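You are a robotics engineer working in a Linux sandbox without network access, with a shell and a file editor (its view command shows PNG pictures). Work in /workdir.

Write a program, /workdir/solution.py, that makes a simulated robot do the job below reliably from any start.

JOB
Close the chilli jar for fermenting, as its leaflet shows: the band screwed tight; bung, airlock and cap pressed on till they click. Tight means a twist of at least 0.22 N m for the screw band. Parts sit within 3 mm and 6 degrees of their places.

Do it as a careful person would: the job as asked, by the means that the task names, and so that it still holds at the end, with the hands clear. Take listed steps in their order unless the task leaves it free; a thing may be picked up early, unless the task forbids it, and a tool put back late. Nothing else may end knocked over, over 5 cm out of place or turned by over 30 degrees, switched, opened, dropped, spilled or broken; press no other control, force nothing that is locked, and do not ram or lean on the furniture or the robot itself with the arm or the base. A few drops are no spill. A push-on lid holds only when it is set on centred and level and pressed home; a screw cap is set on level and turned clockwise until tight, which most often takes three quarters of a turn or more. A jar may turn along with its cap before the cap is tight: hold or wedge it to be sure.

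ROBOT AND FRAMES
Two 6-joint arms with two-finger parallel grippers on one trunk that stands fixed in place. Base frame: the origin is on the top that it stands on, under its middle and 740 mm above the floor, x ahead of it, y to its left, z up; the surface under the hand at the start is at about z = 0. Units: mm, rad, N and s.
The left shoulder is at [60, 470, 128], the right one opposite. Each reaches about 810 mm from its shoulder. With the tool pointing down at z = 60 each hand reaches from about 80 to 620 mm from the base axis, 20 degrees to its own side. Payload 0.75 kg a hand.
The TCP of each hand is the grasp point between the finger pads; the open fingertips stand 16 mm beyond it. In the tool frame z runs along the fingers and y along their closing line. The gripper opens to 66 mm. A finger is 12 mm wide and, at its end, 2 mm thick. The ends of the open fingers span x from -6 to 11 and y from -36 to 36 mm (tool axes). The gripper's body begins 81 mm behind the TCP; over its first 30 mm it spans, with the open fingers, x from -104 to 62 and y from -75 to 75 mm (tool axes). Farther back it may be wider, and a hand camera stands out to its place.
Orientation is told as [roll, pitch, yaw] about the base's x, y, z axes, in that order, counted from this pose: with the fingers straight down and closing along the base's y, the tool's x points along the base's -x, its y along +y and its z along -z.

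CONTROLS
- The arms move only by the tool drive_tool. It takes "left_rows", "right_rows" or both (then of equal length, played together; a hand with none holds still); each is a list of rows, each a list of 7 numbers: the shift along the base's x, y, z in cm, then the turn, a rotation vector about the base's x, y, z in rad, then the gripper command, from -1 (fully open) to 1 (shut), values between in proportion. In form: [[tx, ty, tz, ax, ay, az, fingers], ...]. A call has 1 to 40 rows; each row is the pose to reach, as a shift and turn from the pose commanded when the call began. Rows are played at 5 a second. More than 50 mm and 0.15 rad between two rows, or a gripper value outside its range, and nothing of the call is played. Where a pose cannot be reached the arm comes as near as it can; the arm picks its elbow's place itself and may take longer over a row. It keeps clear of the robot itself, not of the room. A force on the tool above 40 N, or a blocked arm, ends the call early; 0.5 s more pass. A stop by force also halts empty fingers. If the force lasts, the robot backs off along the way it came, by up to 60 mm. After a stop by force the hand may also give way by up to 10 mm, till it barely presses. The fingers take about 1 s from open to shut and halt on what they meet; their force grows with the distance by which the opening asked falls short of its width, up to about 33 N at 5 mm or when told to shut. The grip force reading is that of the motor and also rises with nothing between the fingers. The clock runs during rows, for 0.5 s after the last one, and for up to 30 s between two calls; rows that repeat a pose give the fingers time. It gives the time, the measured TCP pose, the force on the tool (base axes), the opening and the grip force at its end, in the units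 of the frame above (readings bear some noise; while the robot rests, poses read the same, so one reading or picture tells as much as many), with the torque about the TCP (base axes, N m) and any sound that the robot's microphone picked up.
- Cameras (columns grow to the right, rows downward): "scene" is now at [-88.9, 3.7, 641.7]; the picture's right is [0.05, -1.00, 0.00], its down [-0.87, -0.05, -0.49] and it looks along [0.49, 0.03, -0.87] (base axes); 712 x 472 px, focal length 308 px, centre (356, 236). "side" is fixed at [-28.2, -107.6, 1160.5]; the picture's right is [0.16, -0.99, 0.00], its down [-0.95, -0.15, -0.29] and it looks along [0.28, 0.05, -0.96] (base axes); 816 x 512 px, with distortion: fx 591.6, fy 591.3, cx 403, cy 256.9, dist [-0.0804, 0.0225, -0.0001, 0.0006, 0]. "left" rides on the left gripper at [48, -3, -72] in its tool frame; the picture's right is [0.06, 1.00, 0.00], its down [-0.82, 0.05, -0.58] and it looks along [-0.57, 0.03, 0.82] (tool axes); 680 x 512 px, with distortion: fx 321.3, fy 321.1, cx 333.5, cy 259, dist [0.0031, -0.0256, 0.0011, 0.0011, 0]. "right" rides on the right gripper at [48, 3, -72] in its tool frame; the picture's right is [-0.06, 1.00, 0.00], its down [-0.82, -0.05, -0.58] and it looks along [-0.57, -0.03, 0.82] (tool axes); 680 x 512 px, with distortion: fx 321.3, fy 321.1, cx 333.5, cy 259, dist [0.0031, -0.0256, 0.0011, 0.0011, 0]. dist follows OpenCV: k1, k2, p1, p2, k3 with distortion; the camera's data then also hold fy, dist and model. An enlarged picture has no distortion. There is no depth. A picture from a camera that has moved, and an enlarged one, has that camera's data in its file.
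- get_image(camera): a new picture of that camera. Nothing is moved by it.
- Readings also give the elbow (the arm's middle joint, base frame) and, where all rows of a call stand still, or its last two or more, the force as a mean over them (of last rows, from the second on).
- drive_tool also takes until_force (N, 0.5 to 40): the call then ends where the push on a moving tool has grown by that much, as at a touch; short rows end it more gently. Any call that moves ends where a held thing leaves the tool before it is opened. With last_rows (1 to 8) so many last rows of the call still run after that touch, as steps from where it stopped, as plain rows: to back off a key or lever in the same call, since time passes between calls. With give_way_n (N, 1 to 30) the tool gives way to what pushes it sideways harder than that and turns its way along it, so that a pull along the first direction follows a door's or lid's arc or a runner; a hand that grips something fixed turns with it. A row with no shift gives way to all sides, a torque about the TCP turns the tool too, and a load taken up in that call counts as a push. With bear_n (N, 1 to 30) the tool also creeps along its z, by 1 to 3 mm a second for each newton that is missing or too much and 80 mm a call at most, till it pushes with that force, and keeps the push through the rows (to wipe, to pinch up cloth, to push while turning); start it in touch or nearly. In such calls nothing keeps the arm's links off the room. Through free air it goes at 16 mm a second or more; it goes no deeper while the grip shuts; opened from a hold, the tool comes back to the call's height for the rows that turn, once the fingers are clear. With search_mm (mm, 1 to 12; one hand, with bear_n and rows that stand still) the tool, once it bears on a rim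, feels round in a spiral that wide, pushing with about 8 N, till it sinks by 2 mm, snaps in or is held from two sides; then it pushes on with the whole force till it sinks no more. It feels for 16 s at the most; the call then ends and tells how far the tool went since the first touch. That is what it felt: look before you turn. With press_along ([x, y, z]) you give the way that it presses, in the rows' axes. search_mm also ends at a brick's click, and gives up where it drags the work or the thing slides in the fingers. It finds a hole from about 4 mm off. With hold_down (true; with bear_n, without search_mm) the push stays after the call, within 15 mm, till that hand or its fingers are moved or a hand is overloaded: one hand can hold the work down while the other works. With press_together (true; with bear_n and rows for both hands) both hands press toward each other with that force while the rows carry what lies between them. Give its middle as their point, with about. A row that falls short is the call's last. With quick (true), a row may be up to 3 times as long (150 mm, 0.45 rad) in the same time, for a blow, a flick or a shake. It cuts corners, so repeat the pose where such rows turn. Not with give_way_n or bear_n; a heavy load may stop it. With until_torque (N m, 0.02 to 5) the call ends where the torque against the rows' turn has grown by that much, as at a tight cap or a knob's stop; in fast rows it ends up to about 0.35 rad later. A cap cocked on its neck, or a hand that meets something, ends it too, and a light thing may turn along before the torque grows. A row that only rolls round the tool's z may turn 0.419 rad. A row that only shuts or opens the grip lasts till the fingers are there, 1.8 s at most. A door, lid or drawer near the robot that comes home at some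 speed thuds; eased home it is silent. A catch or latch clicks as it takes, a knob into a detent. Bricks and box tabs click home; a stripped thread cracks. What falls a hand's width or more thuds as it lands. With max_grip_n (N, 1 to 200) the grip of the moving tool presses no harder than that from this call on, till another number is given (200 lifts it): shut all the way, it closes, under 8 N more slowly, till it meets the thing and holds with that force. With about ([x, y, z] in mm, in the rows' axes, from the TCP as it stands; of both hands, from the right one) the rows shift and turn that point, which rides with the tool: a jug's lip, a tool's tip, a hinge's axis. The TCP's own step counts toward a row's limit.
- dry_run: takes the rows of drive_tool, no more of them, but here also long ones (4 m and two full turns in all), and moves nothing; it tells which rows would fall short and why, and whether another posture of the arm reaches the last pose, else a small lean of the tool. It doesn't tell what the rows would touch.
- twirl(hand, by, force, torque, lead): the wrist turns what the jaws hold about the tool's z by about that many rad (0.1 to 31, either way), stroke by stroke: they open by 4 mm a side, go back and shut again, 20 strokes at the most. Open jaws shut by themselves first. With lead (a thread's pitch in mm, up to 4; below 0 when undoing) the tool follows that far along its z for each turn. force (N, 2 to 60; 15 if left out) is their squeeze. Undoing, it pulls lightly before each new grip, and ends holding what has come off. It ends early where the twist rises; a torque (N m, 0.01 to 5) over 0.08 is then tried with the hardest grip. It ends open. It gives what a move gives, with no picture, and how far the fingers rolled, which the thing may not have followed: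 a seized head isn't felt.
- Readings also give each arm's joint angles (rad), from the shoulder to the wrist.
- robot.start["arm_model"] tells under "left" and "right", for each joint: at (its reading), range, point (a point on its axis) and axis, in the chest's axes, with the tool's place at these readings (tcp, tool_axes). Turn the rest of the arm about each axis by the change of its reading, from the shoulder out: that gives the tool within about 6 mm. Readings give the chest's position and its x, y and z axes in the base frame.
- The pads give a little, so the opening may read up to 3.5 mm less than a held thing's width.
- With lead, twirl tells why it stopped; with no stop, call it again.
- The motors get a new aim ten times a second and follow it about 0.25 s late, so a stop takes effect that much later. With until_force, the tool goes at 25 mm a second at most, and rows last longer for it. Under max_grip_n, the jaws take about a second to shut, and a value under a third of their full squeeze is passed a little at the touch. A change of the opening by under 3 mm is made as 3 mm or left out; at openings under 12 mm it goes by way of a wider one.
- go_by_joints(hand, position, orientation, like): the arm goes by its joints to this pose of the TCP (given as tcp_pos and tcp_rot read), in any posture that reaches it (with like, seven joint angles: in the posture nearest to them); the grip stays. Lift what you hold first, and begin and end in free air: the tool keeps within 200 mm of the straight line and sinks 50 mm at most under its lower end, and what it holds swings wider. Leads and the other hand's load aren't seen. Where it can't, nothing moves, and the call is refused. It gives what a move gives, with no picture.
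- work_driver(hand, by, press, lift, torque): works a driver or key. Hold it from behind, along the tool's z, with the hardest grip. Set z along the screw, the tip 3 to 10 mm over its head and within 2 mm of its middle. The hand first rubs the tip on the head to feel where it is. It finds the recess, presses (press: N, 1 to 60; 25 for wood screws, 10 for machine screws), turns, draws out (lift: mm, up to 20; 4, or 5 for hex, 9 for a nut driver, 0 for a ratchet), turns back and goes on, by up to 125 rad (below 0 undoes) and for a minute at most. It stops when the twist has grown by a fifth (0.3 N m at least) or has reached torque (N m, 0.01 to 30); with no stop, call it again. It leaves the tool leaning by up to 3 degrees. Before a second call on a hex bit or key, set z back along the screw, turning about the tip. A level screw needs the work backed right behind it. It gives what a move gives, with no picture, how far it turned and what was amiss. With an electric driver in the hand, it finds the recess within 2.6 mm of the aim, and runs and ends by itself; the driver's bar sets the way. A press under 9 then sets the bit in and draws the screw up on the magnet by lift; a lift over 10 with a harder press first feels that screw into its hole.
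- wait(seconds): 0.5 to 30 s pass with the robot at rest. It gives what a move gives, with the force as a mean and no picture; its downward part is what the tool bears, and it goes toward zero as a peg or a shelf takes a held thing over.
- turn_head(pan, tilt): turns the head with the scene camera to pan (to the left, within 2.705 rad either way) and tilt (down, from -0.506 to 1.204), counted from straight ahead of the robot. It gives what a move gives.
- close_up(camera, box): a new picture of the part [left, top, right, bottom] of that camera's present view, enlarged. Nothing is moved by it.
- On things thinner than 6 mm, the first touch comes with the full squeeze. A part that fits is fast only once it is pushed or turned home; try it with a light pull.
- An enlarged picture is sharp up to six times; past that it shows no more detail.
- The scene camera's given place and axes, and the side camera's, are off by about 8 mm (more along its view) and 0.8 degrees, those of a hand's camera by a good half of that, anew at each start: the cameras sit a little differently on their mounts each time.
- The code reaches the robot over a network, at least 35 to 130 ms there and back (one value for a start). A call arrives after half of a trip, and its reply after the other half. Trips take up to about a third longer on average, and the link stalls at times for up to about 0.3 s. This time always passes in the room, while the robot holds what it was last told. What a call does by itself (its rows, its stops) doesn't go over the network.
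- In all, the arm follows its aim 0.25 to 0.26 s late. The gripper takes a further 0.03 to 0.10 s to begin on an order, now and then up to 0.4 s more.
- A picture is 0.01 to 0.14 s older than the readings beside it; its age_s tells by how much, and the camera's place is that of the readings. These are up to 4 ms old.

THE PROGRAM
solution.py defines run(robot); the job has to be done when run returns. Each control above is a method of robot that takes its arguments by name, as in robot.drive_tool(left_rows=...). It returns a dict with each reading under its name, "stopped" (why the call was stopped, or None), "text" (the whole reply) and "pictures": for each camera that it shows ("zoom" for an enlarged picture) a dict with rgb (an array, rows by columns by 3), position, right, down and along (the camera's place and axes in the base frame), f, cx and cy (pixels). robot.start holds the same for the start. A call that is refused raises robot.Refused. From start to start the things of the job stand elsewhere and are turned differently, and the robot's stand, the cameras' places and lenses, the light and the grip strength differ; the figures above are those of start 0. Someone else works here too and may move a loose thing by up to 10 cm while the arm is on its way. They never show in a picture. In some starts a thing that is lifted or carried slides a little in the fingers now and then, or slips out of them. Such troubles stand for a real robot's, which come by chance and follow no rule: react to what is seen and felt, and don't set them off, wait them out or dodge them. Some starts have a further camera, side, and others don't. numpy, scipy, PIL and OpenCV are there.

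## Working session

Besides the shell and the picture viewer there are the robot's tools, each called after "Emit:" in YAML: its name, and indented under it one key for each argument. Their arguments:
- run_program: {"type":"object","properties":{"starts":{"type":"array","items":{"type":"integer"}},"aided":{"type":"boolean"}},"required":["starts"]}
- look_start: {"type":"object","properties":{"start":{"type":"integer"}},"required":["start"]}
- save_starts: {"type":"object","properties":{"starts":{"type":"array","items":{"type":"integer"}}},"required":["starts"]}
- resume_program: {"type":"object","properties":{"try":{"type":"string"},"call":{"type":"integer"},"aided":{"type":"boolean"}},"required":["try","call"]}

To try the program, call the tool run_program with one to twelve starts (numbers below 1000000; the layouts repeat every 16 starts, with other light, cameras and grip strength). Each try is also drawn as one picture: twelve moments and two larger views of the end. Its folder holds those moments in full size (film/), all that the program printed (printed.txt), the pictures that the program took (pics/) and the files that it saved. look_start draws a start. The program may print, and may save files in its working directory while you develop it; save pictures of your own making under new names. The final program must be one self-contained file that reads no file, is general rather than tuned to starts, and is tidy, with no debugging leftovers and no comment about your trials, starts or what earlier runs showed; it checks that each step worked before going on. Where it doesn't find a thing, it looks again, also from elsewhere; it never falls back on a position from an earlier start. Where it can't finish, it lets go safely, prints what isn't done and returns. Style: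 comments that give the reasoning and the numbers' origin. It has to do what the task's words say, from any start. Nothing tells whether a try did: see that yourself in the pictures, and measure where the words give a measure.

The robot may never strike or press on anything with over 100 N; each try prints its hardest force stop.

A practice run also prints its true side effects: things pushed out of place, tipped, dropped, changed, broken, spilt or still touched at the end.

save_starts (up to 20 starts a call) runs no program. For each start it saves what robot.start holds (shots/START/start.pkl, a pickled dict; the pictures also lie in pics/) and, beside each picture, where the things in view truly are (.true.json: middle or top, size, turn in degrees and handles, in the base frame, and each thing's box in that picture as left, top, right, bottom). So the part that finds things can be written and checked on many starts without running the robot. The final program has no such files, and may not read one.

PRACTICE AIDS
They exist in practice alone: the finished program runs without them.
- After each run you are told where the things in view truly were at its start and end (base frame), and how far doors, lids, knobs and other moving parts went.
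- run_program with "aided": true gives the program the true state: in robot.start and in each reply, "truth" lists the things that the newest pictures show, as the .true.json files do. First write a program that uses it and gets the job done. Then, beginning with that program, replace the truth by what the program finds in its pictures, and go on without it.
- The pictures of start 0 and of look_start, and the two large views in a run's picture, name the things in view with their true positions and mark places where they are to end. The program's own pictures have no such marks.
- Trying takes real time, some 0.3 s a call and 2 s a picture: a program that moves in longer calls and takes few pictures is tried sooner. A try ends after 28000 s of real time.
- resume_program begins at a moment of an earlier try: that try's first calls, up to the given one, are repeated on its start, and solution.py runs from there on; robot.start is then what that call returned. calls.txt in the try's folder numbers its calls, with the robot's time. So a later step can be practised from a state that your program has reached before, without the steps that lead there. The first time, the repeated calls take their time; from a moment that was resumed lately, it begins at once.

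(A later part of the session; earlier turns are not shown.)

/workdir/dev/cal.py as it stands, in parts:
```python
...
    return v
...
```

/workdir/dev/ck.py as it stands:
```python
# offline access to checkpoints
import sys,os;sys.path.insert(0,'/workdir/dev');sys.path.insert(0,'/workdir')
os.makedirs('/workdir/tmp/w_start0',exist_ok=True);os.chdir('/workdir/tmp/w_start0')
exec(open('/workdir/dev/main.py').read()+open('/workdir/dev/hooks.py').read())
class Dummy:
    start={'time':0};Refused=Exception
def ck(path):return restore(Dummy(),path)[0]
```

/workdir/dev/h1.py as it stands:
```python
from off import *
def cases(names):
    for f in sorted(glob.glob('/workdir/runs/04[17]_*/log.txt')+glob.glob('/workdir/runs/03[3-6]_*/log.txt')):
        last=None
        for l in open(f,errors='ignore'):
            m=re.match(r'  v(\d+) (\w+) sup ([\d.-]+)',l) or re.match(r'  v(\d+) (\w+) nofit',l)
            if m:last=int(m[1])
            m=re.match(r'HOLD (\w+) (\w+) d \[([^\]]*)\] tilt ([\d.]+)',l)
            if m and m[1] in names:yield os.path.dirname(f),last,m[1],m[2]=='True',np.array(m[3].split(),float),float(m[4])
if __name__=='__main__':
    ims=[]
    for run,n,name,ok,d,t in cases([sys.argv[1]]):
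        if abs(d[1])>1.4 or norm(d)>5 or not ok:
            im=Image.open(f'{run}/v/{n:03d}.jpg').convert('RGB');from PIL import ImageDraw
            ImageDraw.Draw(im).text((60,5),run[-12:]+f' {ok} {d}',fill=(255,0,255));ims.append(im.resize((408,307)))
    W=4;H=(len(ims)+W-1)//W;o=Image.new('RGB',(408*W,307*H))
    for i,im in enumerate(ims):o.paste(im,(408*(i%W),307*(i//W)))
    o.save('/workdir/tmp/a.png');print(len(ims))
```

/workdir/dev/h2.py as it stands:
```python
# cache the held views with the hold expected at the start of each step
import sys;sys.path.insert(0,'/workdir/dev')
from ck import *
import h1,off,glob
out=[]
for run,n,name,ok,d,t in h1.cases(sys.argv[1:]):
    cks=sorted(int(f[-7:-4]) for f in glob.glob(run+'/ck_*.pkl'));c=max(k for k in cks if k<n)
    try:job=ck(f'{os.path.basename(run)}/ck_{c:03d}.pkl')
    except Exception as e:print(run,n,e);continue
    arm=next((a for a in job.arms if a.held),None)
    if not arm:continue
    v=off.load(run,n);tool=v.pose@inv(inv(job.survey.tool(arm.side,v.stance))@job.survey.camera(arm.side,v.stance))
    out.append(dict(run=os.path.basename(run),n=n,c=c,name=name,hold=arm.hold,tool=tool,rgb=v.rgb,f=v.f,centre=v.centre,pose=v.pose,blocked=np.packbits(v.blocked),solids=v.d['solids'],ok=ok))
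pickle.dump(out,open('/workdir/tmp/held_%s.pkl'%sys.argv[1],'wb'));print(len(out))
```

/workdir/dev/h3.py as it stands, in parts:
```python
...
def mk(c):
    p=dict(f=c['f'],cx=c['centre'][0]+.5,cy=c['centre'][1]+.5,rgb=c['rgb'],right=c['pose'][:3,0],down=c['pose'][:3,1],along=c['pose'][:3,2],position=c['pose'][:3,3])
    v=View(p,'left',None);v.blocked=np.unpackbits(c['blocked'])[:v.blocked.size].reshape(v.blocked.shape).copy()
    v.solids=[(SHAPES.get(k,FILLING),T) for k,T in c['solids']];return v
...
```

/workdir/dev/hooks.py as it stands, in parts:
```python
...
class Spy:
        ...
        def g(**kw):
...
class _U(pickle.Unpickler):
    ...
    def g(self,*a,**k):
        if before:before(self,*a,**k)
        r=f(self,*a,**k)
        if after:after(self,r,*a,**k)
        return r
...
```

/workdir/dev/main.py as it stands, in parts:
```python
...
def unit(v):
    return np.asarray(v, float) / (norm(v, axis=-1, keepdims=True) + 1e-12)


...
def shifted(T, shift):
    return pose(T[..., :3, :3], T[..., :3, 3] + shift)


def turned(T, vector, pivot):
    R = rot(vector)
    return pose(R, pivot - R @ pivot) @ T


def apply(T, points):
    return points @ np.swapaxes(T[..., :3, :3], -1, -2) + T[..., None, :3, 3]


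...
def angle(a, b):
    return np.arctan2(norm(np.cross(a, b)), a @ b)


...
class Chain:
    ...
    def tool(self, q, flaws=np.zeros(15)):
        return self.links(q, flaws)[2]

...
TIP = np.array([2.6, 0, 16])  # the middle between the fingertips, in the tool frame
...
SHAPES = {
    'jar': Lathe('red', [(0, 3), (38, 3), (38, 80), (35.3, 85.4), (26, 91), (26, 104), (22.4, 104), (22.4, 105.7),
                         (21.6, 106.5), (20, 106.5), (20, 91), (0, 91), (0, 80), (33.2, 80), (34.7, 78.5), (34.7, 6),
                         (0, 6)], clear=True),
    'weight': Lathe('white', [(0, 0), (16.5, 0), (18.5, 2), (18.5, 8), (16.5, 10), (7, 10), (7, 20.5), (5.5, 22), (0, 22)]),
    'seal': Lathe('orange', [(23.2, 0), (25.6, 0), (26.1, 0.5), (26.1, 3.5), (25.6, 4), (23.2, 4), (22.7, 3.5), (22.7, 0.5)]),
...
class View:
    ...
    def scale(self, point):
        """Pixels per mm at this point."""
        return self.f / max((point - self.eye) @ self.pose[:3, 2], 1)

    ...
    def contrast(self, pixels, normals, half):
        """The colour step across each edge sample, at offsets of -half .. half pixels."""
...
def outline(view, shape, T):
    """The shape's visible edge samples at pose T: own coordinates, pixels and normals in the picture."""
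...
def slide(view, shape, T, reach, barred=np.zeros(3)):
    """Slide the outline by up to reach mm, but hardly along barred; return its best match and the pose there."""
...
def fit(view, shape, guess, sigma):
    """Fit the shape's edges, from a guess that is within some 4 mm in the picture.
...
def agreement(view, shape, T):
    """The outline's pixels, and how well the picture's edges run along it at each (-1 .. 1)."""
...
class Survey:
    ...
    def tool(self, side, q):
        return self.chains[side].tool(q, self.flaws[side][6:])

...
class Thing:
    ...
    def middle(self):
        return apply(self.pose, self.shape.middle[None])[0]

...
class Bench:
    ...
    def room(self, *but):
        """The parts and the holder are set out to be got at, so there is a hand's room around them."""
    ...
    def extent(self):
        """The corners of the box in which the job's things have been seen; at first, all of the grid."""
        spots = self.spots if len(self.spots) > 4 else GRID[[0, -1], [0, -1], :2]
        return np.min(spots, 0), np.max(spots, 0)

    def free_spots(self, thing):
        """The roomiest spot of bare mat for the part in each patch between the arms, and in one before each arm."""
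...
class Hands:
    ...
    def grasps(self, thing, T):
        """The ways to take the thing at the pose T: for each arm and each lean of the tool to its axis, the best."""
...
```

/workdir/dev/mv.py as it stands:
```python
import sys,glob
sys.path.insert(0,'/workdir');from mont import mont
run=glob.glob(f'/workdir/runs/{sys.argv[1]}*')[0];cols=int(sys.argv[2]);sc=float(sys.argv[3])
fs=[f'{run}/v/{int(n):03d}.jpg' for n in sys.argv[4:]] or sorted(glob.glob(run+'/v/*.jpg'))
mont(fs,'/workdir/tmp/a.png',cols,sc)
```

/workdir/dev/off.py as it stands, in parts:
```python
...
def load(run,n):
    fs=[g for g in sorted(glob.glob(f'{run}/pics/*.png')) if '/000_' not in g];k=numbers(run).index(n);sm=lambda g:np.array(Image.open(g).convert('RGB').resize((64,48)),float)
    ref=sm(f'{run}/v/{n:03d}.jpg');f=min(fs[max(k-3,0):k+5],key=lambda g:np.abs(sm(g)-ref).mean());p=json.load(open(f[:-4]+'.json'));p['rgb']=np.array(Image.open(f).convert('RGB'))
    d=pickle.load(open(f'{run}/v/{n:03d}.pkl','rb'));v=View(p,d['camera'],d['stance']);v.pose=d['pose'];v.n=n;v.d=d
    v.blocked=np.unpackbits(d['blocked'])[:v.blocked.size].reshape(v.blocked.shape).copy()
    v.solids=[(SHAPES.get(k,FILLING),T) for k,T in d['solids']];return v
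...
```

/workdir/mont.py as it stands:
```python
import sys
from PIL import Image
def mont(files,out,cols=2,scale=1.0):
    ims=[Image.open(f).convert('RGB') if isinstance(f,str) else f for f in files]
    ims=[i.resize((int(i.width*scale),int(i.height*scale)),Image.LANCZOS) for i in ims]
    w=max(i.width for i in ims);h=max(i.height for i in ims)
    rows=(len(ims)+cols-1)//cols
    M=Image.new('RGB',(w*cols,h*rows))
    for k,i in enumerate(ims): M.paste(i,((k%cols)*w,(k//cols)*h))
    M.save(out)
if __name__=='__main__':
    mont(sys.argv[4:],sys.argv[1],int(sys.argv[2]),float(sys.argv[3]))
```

```bash
cd /workdir && sed -i "s#glob.glob('/workdir/runs/04\[17\]_\*/log.txt')+glob.glob('/workdir/runs/03\[3-6\]_\*/log.txt')#glob.glob('/workdir/runs/04[17]_*/log.txt')+glob.glob('/workdir/runs/05[03]_*/log.txt')#" dev/h1.py && cd dev && time python3 h2.py airlock && cat > i2.py <<'EOF'
from h3 import *
from multiprocessing import Pool
def cands(view,shape,tool,hold):
    line=tool[:3,1]
    def refit(guess, reach):
        return fit(view, shape, slide(view, shape, guess, reach, line)[1], [2, 0.8, 2, 0.08, 0.08])
    held=tool@hold;pivot = apply(tool, TIP[None] - Z * 3)[0]
    fits = [refit(held, 0), *(refit(shifted(held, unit(pivot - view.eye) * depth), 8) for depth in range(-9, 10, 3))]
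    out=[]
    for f in fits:
        if not f.share:continue
        pixels,edges=agreement(view,shape,f.pose);sc=view.scale(apply(f.pose,shape.middle[None])[0])
        D=norm(pixels[:,None]-pixels,axis=-1)
        _,px,nr=outline(view,shape,f.pose);c=view.contrast(px,nr,3);at=c[:,1:-1];pk=(at>c[:,:-2])&(at>=c[:,2:])&(at>5)
        st=(np.where(pk,at/(at+15),0)*np.exp(-.5*np.arange(-2,3)**2)).max(1)
        W=[1/(D<r*shape.gap*sc).sum(1) for r in (.5,1,2)]
        out.append(dict(hold=inv(tool)@f.pose,sup=f.support,d=norm((f.pose-held)[:3,3]),ag=edges.mean(),agw=[np.average(edges,weights=w) for w in W],stw=[np.average(st,weights=w) for w in W],st=st.mean()))
    return out
C=pickle.load(open('/workdir/tmp/held_%s.pkl'%sys.argv[1],'rb'));C=[c for c in C if c['name']==sys.argv[2]]
def work(k):
    c=C[k];v=mk(c);shape=SHAPES[c['name']];rng=np.random.default_rng(k)
    if k and C[k-1]['run']==c['run'] and C[k-1]['c']!=c['c'] and '117' in c['run']:c=dict(c,hold=[x for x in C if x['run']==c['run']][0]['hold'])
    res=[cands(v,shape,c['tool'],c['hold'])]
    ref=max(res[0],key=lambda o:o['agw'][1]+o['stw'][1]-.04*o['d'])['hold']
    for rep in range(3):
        a=rng.uniform(0,6.3);h=shifted(turned(ref,Y*rng.normal()*.04,TIP),rng.uniform(3,8)*np.r_[np.cos(a),0,np.sin(a)])
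        res.append(cands(v,shape,c['tool'],h))
    return dict(run=c['run'],n=c['n'],c=c['c'],hold=c['hold'],ref=ref,res=res,lean=np.degrees(angle(c['hold'][:3,2],-Z)))
if __name__=='__main__':
    with Pool(2) as p:R=p.map(work,range(len(C)))
    pickle.dump(R,open('/workdir/tmp/i2_%s.pkl'%sys.argv[2],'wb'))
EOF
time OMP_NUM_THREADS=1 python3 i2.py airlock airlock
cat > i3.py <<'EOF'
from off import *
R=pickle.load(open('/workdir/tmp/i2_%s.pkl'%sys.argv[1],'rb'))
S={'sup':lambda o:o['sup'],'ag':lambda o:o['ag'],**{'agw%d'%i:(lambda o,i=i:o['agw'][i]) for i in range(3)},**{'stw%d'%i:(lambda o,i=i:o['stw'][i]) for i in range(3)},'mix':lambda o:(o['agw'][1]+o['sup'])/2}
for name,s in S.items():
  for k in (.005,.015):
    e0,e1=[],[]
    for r in R:
        for j,cs in enumerate(r['res']):
            if not cs:continue
            b=max(cs,key=lambda o:s(o)-k*o['d']);(e1 if j else e0).append(norm((b['hold']-r['ref'])[:3,3]))
    e0,e1=np.array(e0),np.array(e1);print(name,k,'asis',len(e0),(e0>1.5).sum(),(e0>3).sum(),'slip',len(e1),(e1>1.5).sum(),(e1>3).sum())
for a,b in zip(R,R[1:]):
    if a['run']==b['run'] and norm((a['ref']-b['ref'])[:3,3])>1:print(a['run'],a['n'],b['n'],round(a['lean']),(a['ref']-a['hold'])[:3,3],(b['ref']-a['ref'])[:3,3])
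EOF
python3 i3.py airlock
```

```text
97
sup 0.005 asis 97 9 9 slip 291 24 20
sup 0.015 asis 97 4 4 slip 291 27 21
ag 0.005 asis 97 9 7 slip 291 33 29
ag 0.015 asis 97 5 3 slip 291 31 27
agw0 0.005 asis 97 5 4 slip 291 19 18
agw0 0.015 asis 97 4 3 slip 291 21 20
agw1 0.005 asis 97 8 4 slip 291 30 24
agw1 0.015 asis 97 4 1 slip 291 35 32
agw2 0.005 asis 97 4 3 slip 291 19 16
agw2 0.015 asis 97 2 1 slip 291 23 20
stw0 0.005 asis 97 3 3 slip 291 15 12
stw0 0.015 asis 97 3 3 slip 291 19 15
stw1 0.005 asis 97 2 2 slip 291 17 14
stw1 0.015 asis 97 2 2 slip 291 29 24
stw2 0.005 asis 97 3 3 slip 291 16 13
stw2 0.015 asis 97 3 3 slip 291 20 17
mix 0.005 asis 97 4 3 slip 291 15 14
mix 0.015 asis 97 3 2 slip 291 20 19
041_start89 364 387 100 [-0.83  0.55 -1.17] [11.29 -2.75  7.86]
041_start89 387 422 101 [0.38 1.53 4.1 ] [-13.56   2.75   6.5 ]
047_start94 346 348 100 [-0.02  0.36 -1.56] [-0.75  0.25  1.65]
047_start94 348 408 100 [-0.77  0.61  0.09] [10.82 -0.27 33.07]
050_start108 337 339 100 [-0.65  0.58  5.04] [-1.98 -0.19 -2.34]
053_start117 591 594 90 [-0.04  0.3  -2.3 ] [ 2.2  -2.12 -6.67]
053_start117 594 609 98 [-0.49  0.04 -0.04] [-2.64  2.14  8.34]
053_start117 609 611 90 [-0.48  0.32 -0.63] [  5.96  -4.84 -16.68]
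real	0m14.831s
user	0m13.932s
sys	0m0.443s

real	0m56.105s
user	1m43.907s
sys	0m1.138s
```

```bash
cd /workdir/dev && cat > i4.py <<'EOF'
from off import *
R=pickle.load(open('/workdir/tmp/i2_%s.pkl'%sys.argv[1],'rb'))
S={'sup':lambda o:o['sup'],'stw0':lambda o:o['stw'][0],'stw1':lambda o:o['stw'][1],'mix':lambda o:(o['agw'][1]+o['sup'])/2}
for name,s in S.items():
  for k in (.015,):
    E={}
    for r in R:
        for j,cs in enumerate(r['res']):
            if not cs:continue
            b=max(cs,key=lambda o:s(o)-k*o['d']);E.setdefault(round(r['lean'],-1),[[],[]])[j>0].append(norm((b['hold']-r['ref'])[:3,3]))
    print(name,{int(l):'%d/%d %d/%d'%(sum(np.array(a)>1.5),len(a),sum(np.array(b)>1.5),len(b)) for l,(a,b) in sorted(E.items())})
EOF
python3 i4.py airlock; cd /workdir; cat dev/p2.py | head -30; cat dev/fake.py | head -40
```

```text
sup {40: '0/2 1/6', 50: '0/8 0/24', 60: '0/26 1/78', 70: '0/18 0/54', 80: '0/2 0/6', 90: '2/17 7/51', 100: '2/24 18/72'}
stw0 {40: '0/2 1/6', 50: '0/8 0/24', 60: '0/26 1/78', 70: '0/18 0/54', 80: '0/2 0/6', 90: '1/17 4/51', 100: '2/24 13/72'}
stw1 {40: '0/2 1/6', 50: '0/8 3/24', 60: '0/26 3/78', 70: '0/18 0/54', 80: '0/2 0/6', 90: '1/17 5/51', 100: '1/24 17/72'}
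mix {40: '0/2 1/6', 50: '0/8 0/24', 60: '0/26 1/78', 70: '0/18 0/54', 80: '0/2 0/6', 90: '1/17 6/51', 100: '2/24 12/72'}
# planning only, on true layouts (optionally shaken)
exec(open('/workdir/dev/ck.py').read())
def setup(s,rng=None):
    j=ck('030_start55/ck_149.pkl');b=j.bench
    t={x['name']:x for x in json.load(open(f'/workdir/shots/{s%16}/pics/000_scene.true.json'))['things']}
    hy={1:-15}.get(s,-15);dy=0
    hy={-425:-15,-375:35,-475:-65}[min(x['centre'][1] for x in json.load(open(f'/workdir/shots/{s%16}/pics/000_scene.true.json'))['things'] if 'stave' in x['name'])] if s%16 not in(2,7,8,9,10) else -15
    for a in j.arms:a.held=None;a.mishaps=[]
    for th in b.things.values():th.proud=None;th.home=False;th.mark=None;th.carried=False
    b.aids=[(370,hy+k,31,26) for k in(-44,-15,15,44)];b.spots=[np.array([455,hy]),np.array([370,hy-100])];b.bare=np.ones_like(b.bare)
    for n,th in b.things.items():
        x=t[LONG[n]];a,y=np.radians(x['tilt']),np.radians(x['yaw'])+np.pi
        th.level=round(x['foot_top_z'][0]);th.pose=th.shape.resting(np.array([np.sin(a)*np.cos(y),np.sin(a)*np.sin(y),np.cos(a)]).round(9),np.array([*x['centre'][:2],th.level],float));th.former=th.middle*[1,1,0]
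        b.spots.append(th.middle[:2])
        if n=='seal':b.aids.append((*th.middle[:2],46,RAILS))
    b.restack();return j
def shove(j,th,rng):
    b=j.bench
    for k in range(200):
        a=rng.uniform(0,7);d=rng.uniform(40,100)*np.array([np.cos(a),np.sin(a),0]);m=th.middle+d
        if min(norm(m[:2]-[x,y])-r for x,y,r,_ in b.room(th,*b.fitted()).posts)>th.shape.span/2*(.6 if th is b.jar else 1)+25 and 30<m[0]<470 and -240<m[1]<460 and norm(m[:2]-[60,470])>170:
            th.pose=shifted(th.pose,d-Z*th.level);th.level=0;th.former=th.middle*[1,1,0];b.restack();return
def plan(j):
    b=j.bench;out=[]
    for n in PARTS:
        th=b.things[n];o=n[:4]+':'
        for k in range(5):
            gs=list(j.grasps(th,th.pose));c,g=j.direct(th,gs)
            if g:o+=f'{g.arm.side[0].upper()}{np.degrees(np.arcsin(g.hold[0,2])):.0f}/{c:.0f}';break
            try:g,tool,rest=j.staging(th,gs)
# kinematic stand-in for quick offline checks of the planning code
import sys,os,pickle,numpy as np
sys.path.insert(0,'/workdir');os.makedirs('/workdir/tmp/x_start0',exist_ok=True);os.chdir('/workdir/tmp/x_start0')
import solution as S,time
class R:
    start=pickle.load(open('/workdir/shots/0/start.pkl','rb'));Refused=ValueError
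S.SPY[0]=r=S.Spy(R());job=S.Job(r);S.seed(job)
for n in S.PARTS:
    th=job.things[n];t=time.time()
    if n in('bung','airlock','float','cap'):
        b=job.things[th.part.onto];b.pose=S.shifted(job.jar.pose,S.Z*{'insert':103,'bung':112,'airlock':114}[b.name]);b.fitted=True
    p=job.seat_plan(th);print(n,round(time.time()-t,2),p and (round(p.cost,1),p.arm.side,job.survey.joints(p.arm.side,p.pick),job.survey.joints(p.arm.side,p.place)))
    if p:t=time.time();print('   ',len(job.room().route(p.arm,job.survey.joints(p.arm.side,p.pick@S.pose(origin=-S.Z*75)))),round(time.time()-t,2))
```

```bash
cd /workdir && sed -n 30,60p dev/p2.py; cat > dev/i5.py <<'EOF'
exec(open('/workdir/dev/ck.py').read())
j=ck('053_start127/ck_487.pkl');b=j.bench;th=b.things['airlock']
print(b.aids,b.extent(),[s.round() for s in b.spots]);r=b.room(th);print(r.far,r.sides,r.posts)
gs=list(j.grasps(th,th.pose));print([(g.arm.side,round(g.cost,1),round(np.degrees(angle(g.hold[:3,2],-Z)))) for g in gs])
print(list(b.free_spots(th)))
EOF
python3 dev/i5.py; grep -a "PICK airlock" runs/*_start{63,79,95,111}/log.txt | cut -c1-170
```

```text
            try:g,tool,rest=j.staging(th,gs)
            except Trouble as e:o+='STUCK';th.pose=pose();break
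            th.pose=rest;th.level=0;o+=f'{g.arm.side[0]}({rest[0,3]:.0f},{rest[1,3]:.0f},{rest[2,2]:.0f})'
        else:o+='LOOP'
        th.proud=0;b.restack()
        try:
            arm,tool=j.tips_on(th)
            if n=='band':o+=f' sw{j.sweep(arm,tool,tool[:3,3])[1]:.1f}'
        except Trouble:o+=' NOTOP'
        out.append(o)
    return ' '.join(out)
if __name__=='__main__':
    for s in map(int,sys.argv[1:]):
        t0=time.time();j=setup(s)
        if s>=16:
            rng=np.random.default_rng(s);shove(j,j.bench.jar,rng);shove(j,j.bench.things[rng.choice(list(PARTS))],rng)
        print(s,j.bench.jar.former[:2].round(),plan(j),f'{time.time()-t0:.0f}s',flush=True)
[(np.float64(392.500736356719), np.float64(-59.38803798451092), 31, 26), (np.float64(364.488887394336), np.float64(-51.88228567653781), 31, 26), (np.float64(335.511112605664), np.float64(-44.11771432346219), 31, 26), (np.float64(307.499263643281), np.float64(-36.61196201548908), 31, 26), (np.float64(115.85667601631602), np.float64(307.1240719755482), 46, 16)] (array([ 116.  , -161.25]), array([453.95, 398.74])) [array([449., -46.]), array([ 364., -146.]), array([211., 162.]), array([329., 399.]), array([250., -97.]), array([146., 153.]), array([437., -46.]), array([ 352., -146.]), array([435., -48.]), array([ 350., -148.]), array([ 336., -160.]), array([386., 142.]), array([ 344., -143.]), array([454., -49.]), array([ 335., -161.]), array([116., 307.])]
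493.9458092193022 (np.float64(-261.24560834578233), np.float64(648.7419917639768)) [(10, 0, 58, 20), (5, 0, 28, 80), (-15, 0, 28, 180), (-40, 0, 28, 300), (-70, 0, 30, 700), (np.float64(392.500736356719), np.float64(-59.38803798451092), 31, 26), (np.float64(364.488887394336), np.float64(-51.88228567653781), 31, 26), (np.float64(335.511112605664), np.float64(-44.11771432346219), 31, 26), (np.float64(307.499263643281), np.float64(-36.61196201548908), 31, 26), (np.float64(115.85667601631602), np.float64(307.1240719755482), 46, 12), (np.float64(213.27415516380557), np.float64(171.76256864179635), 38, 86), (np.float64(213.27415516380557), np.float64(171.76256864179635), 28, 107), (np.float64(213.27415516380557), np.float64(171.76256864179635), np.float64(18.5), np.float64(101.98933292623623)), (np.float64(213.27415516380557), np.float64(171.76256864179635), np.float64(26.1), np.float64(107.98933292623623)), (np.float64(213.27415516380557), np.float64(171.76256864179635), np.float64(26.0), np.float64(120.98933292623623)), (np.float64(213.27415516380557), np.float64(171.76256864179635), np.float64(29.7), np.float64(114.98933292623623)), (np.float64(213.27415516380557), np.float64(171.76256864179635), np.float64(11.5), np.float64(130.98933292623622)), (np.float64(137.11670170487832), np.float64(148.77208925748), np.float64(10.0), np.float64(36.07285721811473)), (np.float64(335.032265511584), np.float64(-161.6361456627422), np.float64(19.5), np.float64(15.936303945988016))]
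[]
[(array([120., -80.,   0.]), np.float64(40.0)), (array([142., -32.,   0.]), np.float64(40.0)), (array([130.,  62.,   0.]), np.float64(40.0)), (array([180., -70.,   0.]), np.float64(39.38365817070007)), (array([180.,   0.,   0.]), np.float64(40.0)), (array([158.,  48.,   0.]), np.float64(40.0)), (array([ 220., -100.,    0.]), np.float64(39.37245845794678)), (array([220.,  28.,   0.]), np.float64(40.0)), (array([230.,  38.,   0.]), np.float64(39.90401239243729)), (array([326.,  96.,   0.]), np.float64(36.14894986152649)), (array([ 240., -200.,    0.]), np.float64(40.0))]
runs/033_start63/log.txt:PICK airlock left cost 9.7 lean 50 at [469. -81.  16.] [-0.43  0.9   0.  ] q [ 0.87  0.74  1.29  0.38  0.42 -0.56]
runs/041_start79/log.txt:PICK airlock left cost 9.5 lean 50 at [469. -80.  16.] [-0.43  0.9   0.  ] q [ 0.87  0.74  1.29  0.39  0.43 -0.59]
runs/047_start95/log.txt:PICK airlock left cost 9.5 lean 50 at [466. -79.  16.] [-0.43  0.9   0.  ] q [ 0.87  0.72  1.32  0.39  0.41 -0.59]
```

```bash
cd /workdir && ls runs/053_start127/v | grep jpg | head -40 | tr '\n' ' '; python3 dev/mv.py 053_start127 3 0.6 3 4 5 6 7 8
```

```text
007.jpg 008.jpg 009.jpg 010.jpg 011.jpg 012.jpg 017.jpg 020.jpg 022.jpg 025.jpg 027.jpg 030.jpg 031.jpg 032.jpg 033.jpg 034.jpg 035.jpg 039.jpg 042.jpg 044.jpg 047.jpg 049.jpg 053.jpg 054.jpg 055.jpg 056.jpg 057.jpg 058.jpg 062.jpg 065.jpg 066.jpg 067.jpg 068.jpg 069.jpg 070.jpg 071.jpg 075.jpg 078.jpg 084.jpg 087.jpg Traceback (most recent call last):
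  File "/workdir/dev/mv.py", line 5, in <module>
    mont(fs,'/workdir/tmp/a.png',cols,sc)
    ~~~~^^^^^^^^^^^^^^^^^^^^^^^^^^^^^^^^^
  File "/workdir/mont.py", line 4, in mont
    ims=[Image.open(f).convert('RGB') if isinstance(f,str) else f for f in files]
         ~~~~~~~~~~^^^
    fp = builtins.open(filename, "rb")
FileNotFoundError: [Errno 2] No such file or directory: '/workdir/runs/053_start127/v/003.jpg'
```

View /workdir/tmp/a.png

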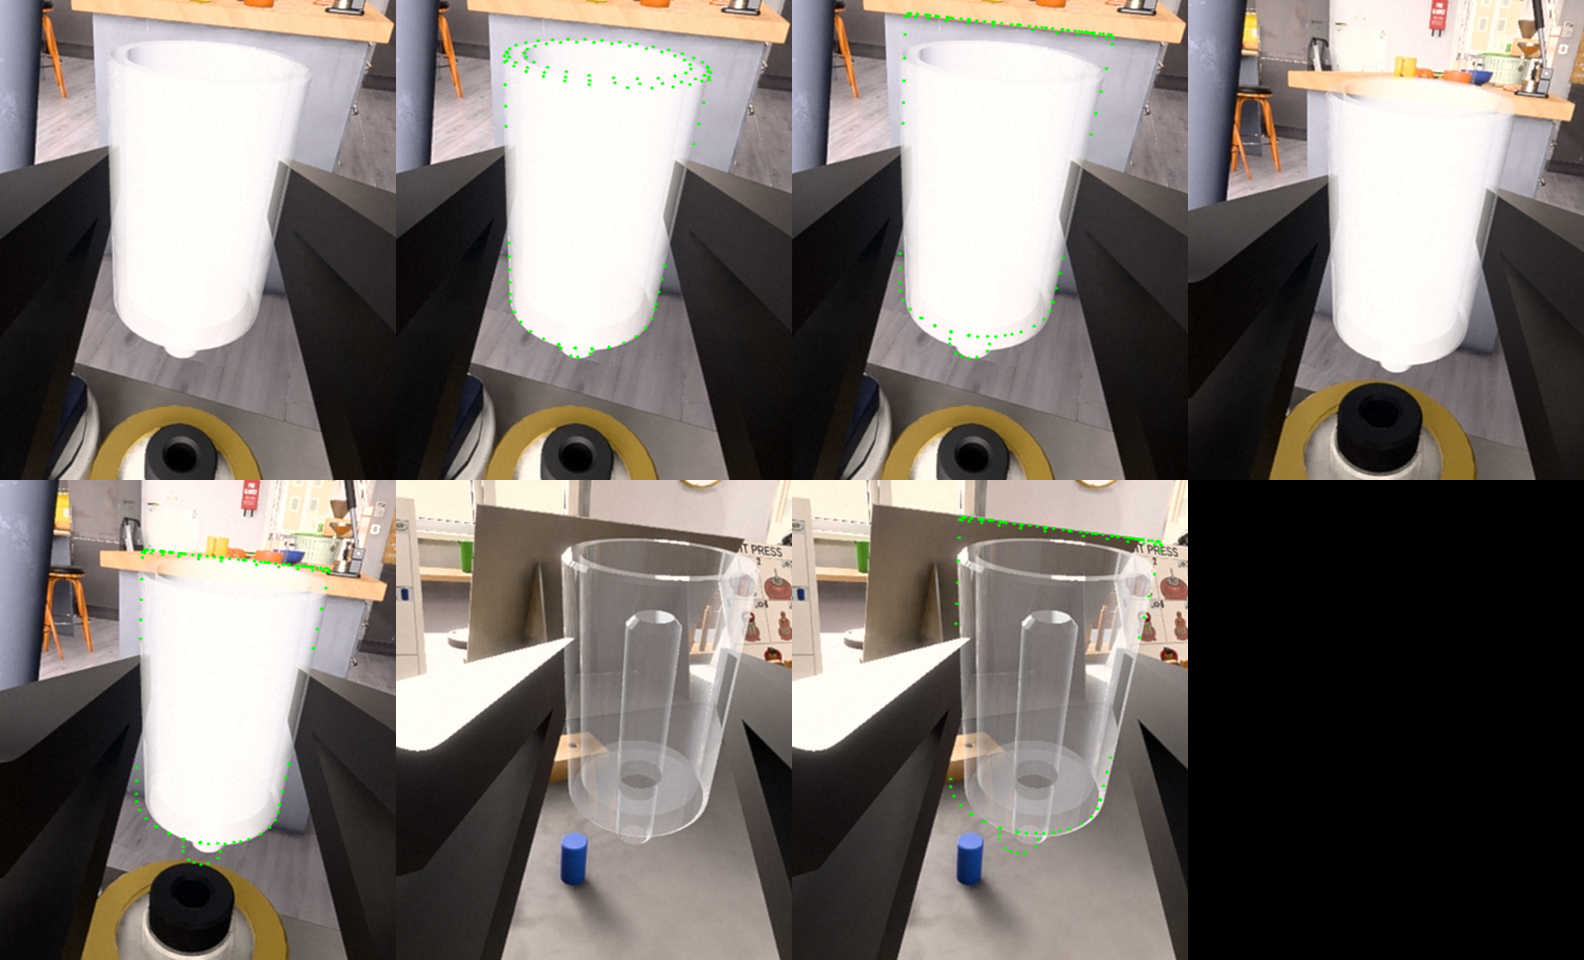

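```bash
cd /workdir && python3 dev/mv.py 053_start127 3 0.6 53 54 55 56 57 58
```

```text
(no output)
```

View /workdir/tmp/a.png

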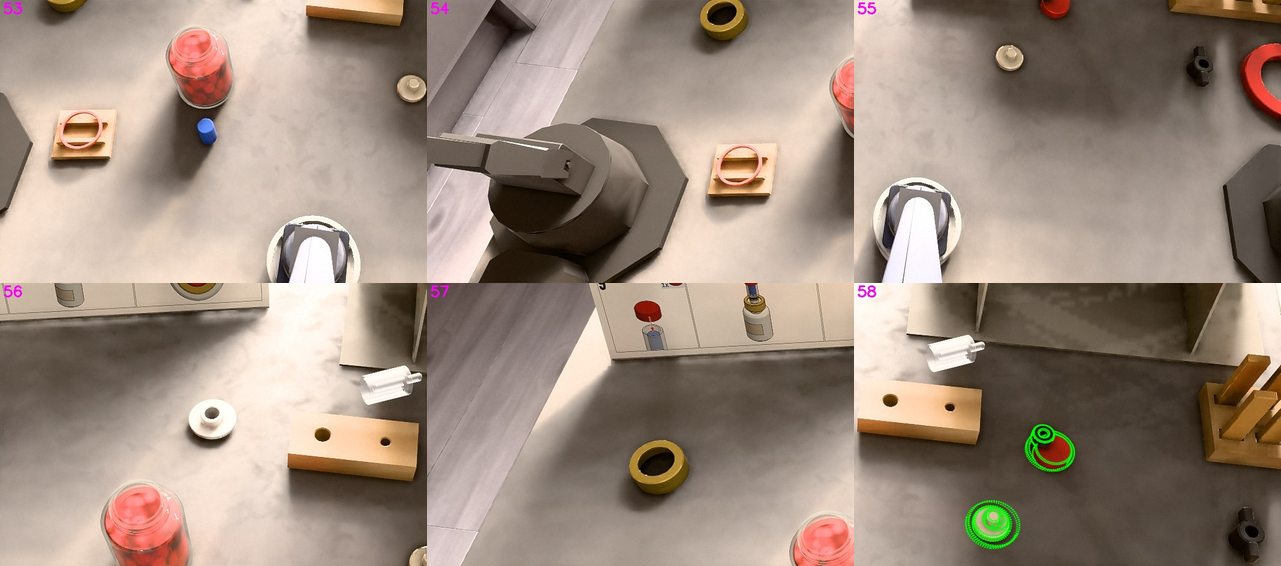

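```bash
cd /workdir && cat > dev/i6.py <<'EOF'
exec(open('/workdir/dev/ck.py').read())
import glob
for run in sorted(glob.glob('/workdir/runs/04[17]_*')+glob.glob('/workdir/runs/05[03]_*')):
    cks=sorted(glob.glob(run+'/ck_*.pkl'))
    if not cks:continue
    j=ck(cks[0].split('runs/')[1]);P=np.array([p for p in j.bench.aids if p[3]==26])
    s=int(run.split('start')[1])
    print(os.path.basename(run),s%16,(P[:,:2].mean(0).round(),round(np.degrees(np.arctan2(*(P[-1,1::-1]-P[0,1::-1]))))) if len(P) else None,'rest' if any(p[3]==16 for p in j.bench.aids) else 'NOREST',end=' | ')
EOF
python3 dev/i6.py; echo; cat dev/cal.py | head -60
```

```text
041_start76 12 (array([370., -22.]), 90) rest | 041_start77 13 (array([360., -26.]), 90) rest | 041_start78 14 (array([372., -32.]), 105) rest | 041_start79 15 (array([368., -46.]), 90) rest | 041_start80 0 (array([364., -18.]), 90) rest | 041_start81 1 (array([362., -16.]), 90) rest | 041_start83 3 (array([370., -20.]), 90) rest | 041_start85 5 (array([370., -20.]), 90) rest | 041_start87 7 (array([364., -30.]), 105) rest | 041_start88 8 (array([366., -36.]), 105) rest | 041_start89 9 (array([360., -14.]), 90) rest | 041_start90 10 (array([364., -18.]), 90) rest | 047_start100 4 (array([368., -20.]), 90) rest | 047_start101 5 (array([368., -18.]), 90) rest | 047_start103 7 (array([372., -20.]), 90) rest | 047_start104 8 (array([370., -16.]), 90) rest | 047_start92 12 (array([370., -48.]), 90) rest | 047_start93 13 (array([366., -20.]), 90) rest | 047_start94 14 (array([374., -24.]), 90) rest | 047_start95 15 (array([364., -14.]), 90) rest | 047_start96 0 (array([366., -16.]), 90) rest | 047_start97 1 (array([360., -16.]), 90) rest | 047_start98 2 (array([364., -18.]), 90) rest | 047_start99 3 (array([372., -18.]), 90) rest | 050_start100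 4 (array([368., -20.]), 90) rest | 050_start105 9 (array([368., -14.]), 90) rest | 050_start106 10 (array([364., -18.]), 90) rest | 050_start107 11 (array([370., -68.]), 90) rest | 050_start108 12 (array([372., -14.]), 90) rest | 050_start109 13 (array([370., -44.]), 90) rest | 050_start110 14 (array([374., -18.]), 90) rest | 050_start111 15 (array([370., -10.]), 90) rest | 050_start112 0 (array([368., -16.]), 90) rest | 050_start113 1 (array([358., -18.]), 90) rest | 050_start114 2 (array([352., -48.]), 165) rest | 050_start115 3 (array([374., -18.]), 90) rest | 053_start116 4 (array([368., -18.]), 90) rest | 053_start117 5 (array([368., -18.]), 90) rest | 053_start118 6 (array([358.,  32.]), 90) rest | 053_start119 7 (array([372., -18.]), 90) rest | 053_start120 8 (array([370., -16.]), 90) rest | 053_start121 9 (array([362., -14.]), 90) rest | 053_start122 10 (array([354., -56.]), 0) rest | 053_start123 11 (array([368., -70.]), 90) rest | 053_start124 12 (array([370., -14.]), 90) rest | 053_start125 13 (array([366., -22.]), 90) rest | 053_start126 14 (array([368., -36.]), 105) rest | 053_start127 15 (array([350., -48.]), 165) NOREST | 
# offline replay of the opening stage
import os;os.environ['OMP_NUM_THREADS']='1';os.environ['OPENBLAS_NUM_THREADS']='1'
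from off import *
from multiprocessing import Pool
cv2.setNumThreads(1)
main.log=lambda *a:None
class FA:
    def __init__(s,side,chain):s.side,s.chain,s.held=side,chain,None
def names():return sorted(os.path.basename(f)[:-4] for f in glob.glob('/workdir/tmp/cal/0*.pkl'))
def setup(name):
    C=pickle.load(open(f'/workdir/tmp/cal/{name}.pkl','rb'));chains={}
    for k,d in C['chains'].items():c=Chain.__new__(Chain);vars(c).update(d);chains[k]=c
    S=Survey(chains,C['mounts']);return C,S,Bench(S,[FA(k,c) for k,c in chains.items()])
def view(C,S,B,k):
    d=C['views'][k];p=json.load(open(d['file'][:-4]+'.json'));p['rgb']=np.array(Image.open(d['file']).convert('RGB'))
    v=View(p,d['camera'],d['stance']);v.n=d['n'];v.width=d['width'];v.pose=S.camera(v.camera,v.stance)
    if v.camera=='scene':v.blocked=np.unpackbits(d['blocked'])[:v.blocked.size].reshape(v.blocked.shape).copy();B.furnish(v)
    else:Fingers(d['width']).cover(v,S.tool(v.camera,v.stance))
    return v
def true_xy(C,name):return np.array(truth(C['start'])[LONG[name]]['centre'][:2],float)
def dump(S,B):return pickle.dumps((S.flaws,S.sightings,S.marks,S.priors,S.covariance,{k:{a:b for a,b in vars(t).items() if a not in('shape','part')} for k,t in B.things.items()},B.aids,B.spots))
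def undump(S,B,s):
    S.flaws,S.sightings,S.marks,S.priors,S.covariance,T,B.aids,B.spots=pickle.loads(s)
    for k,d in T.items():vars(B.things[k]).update(d)
```

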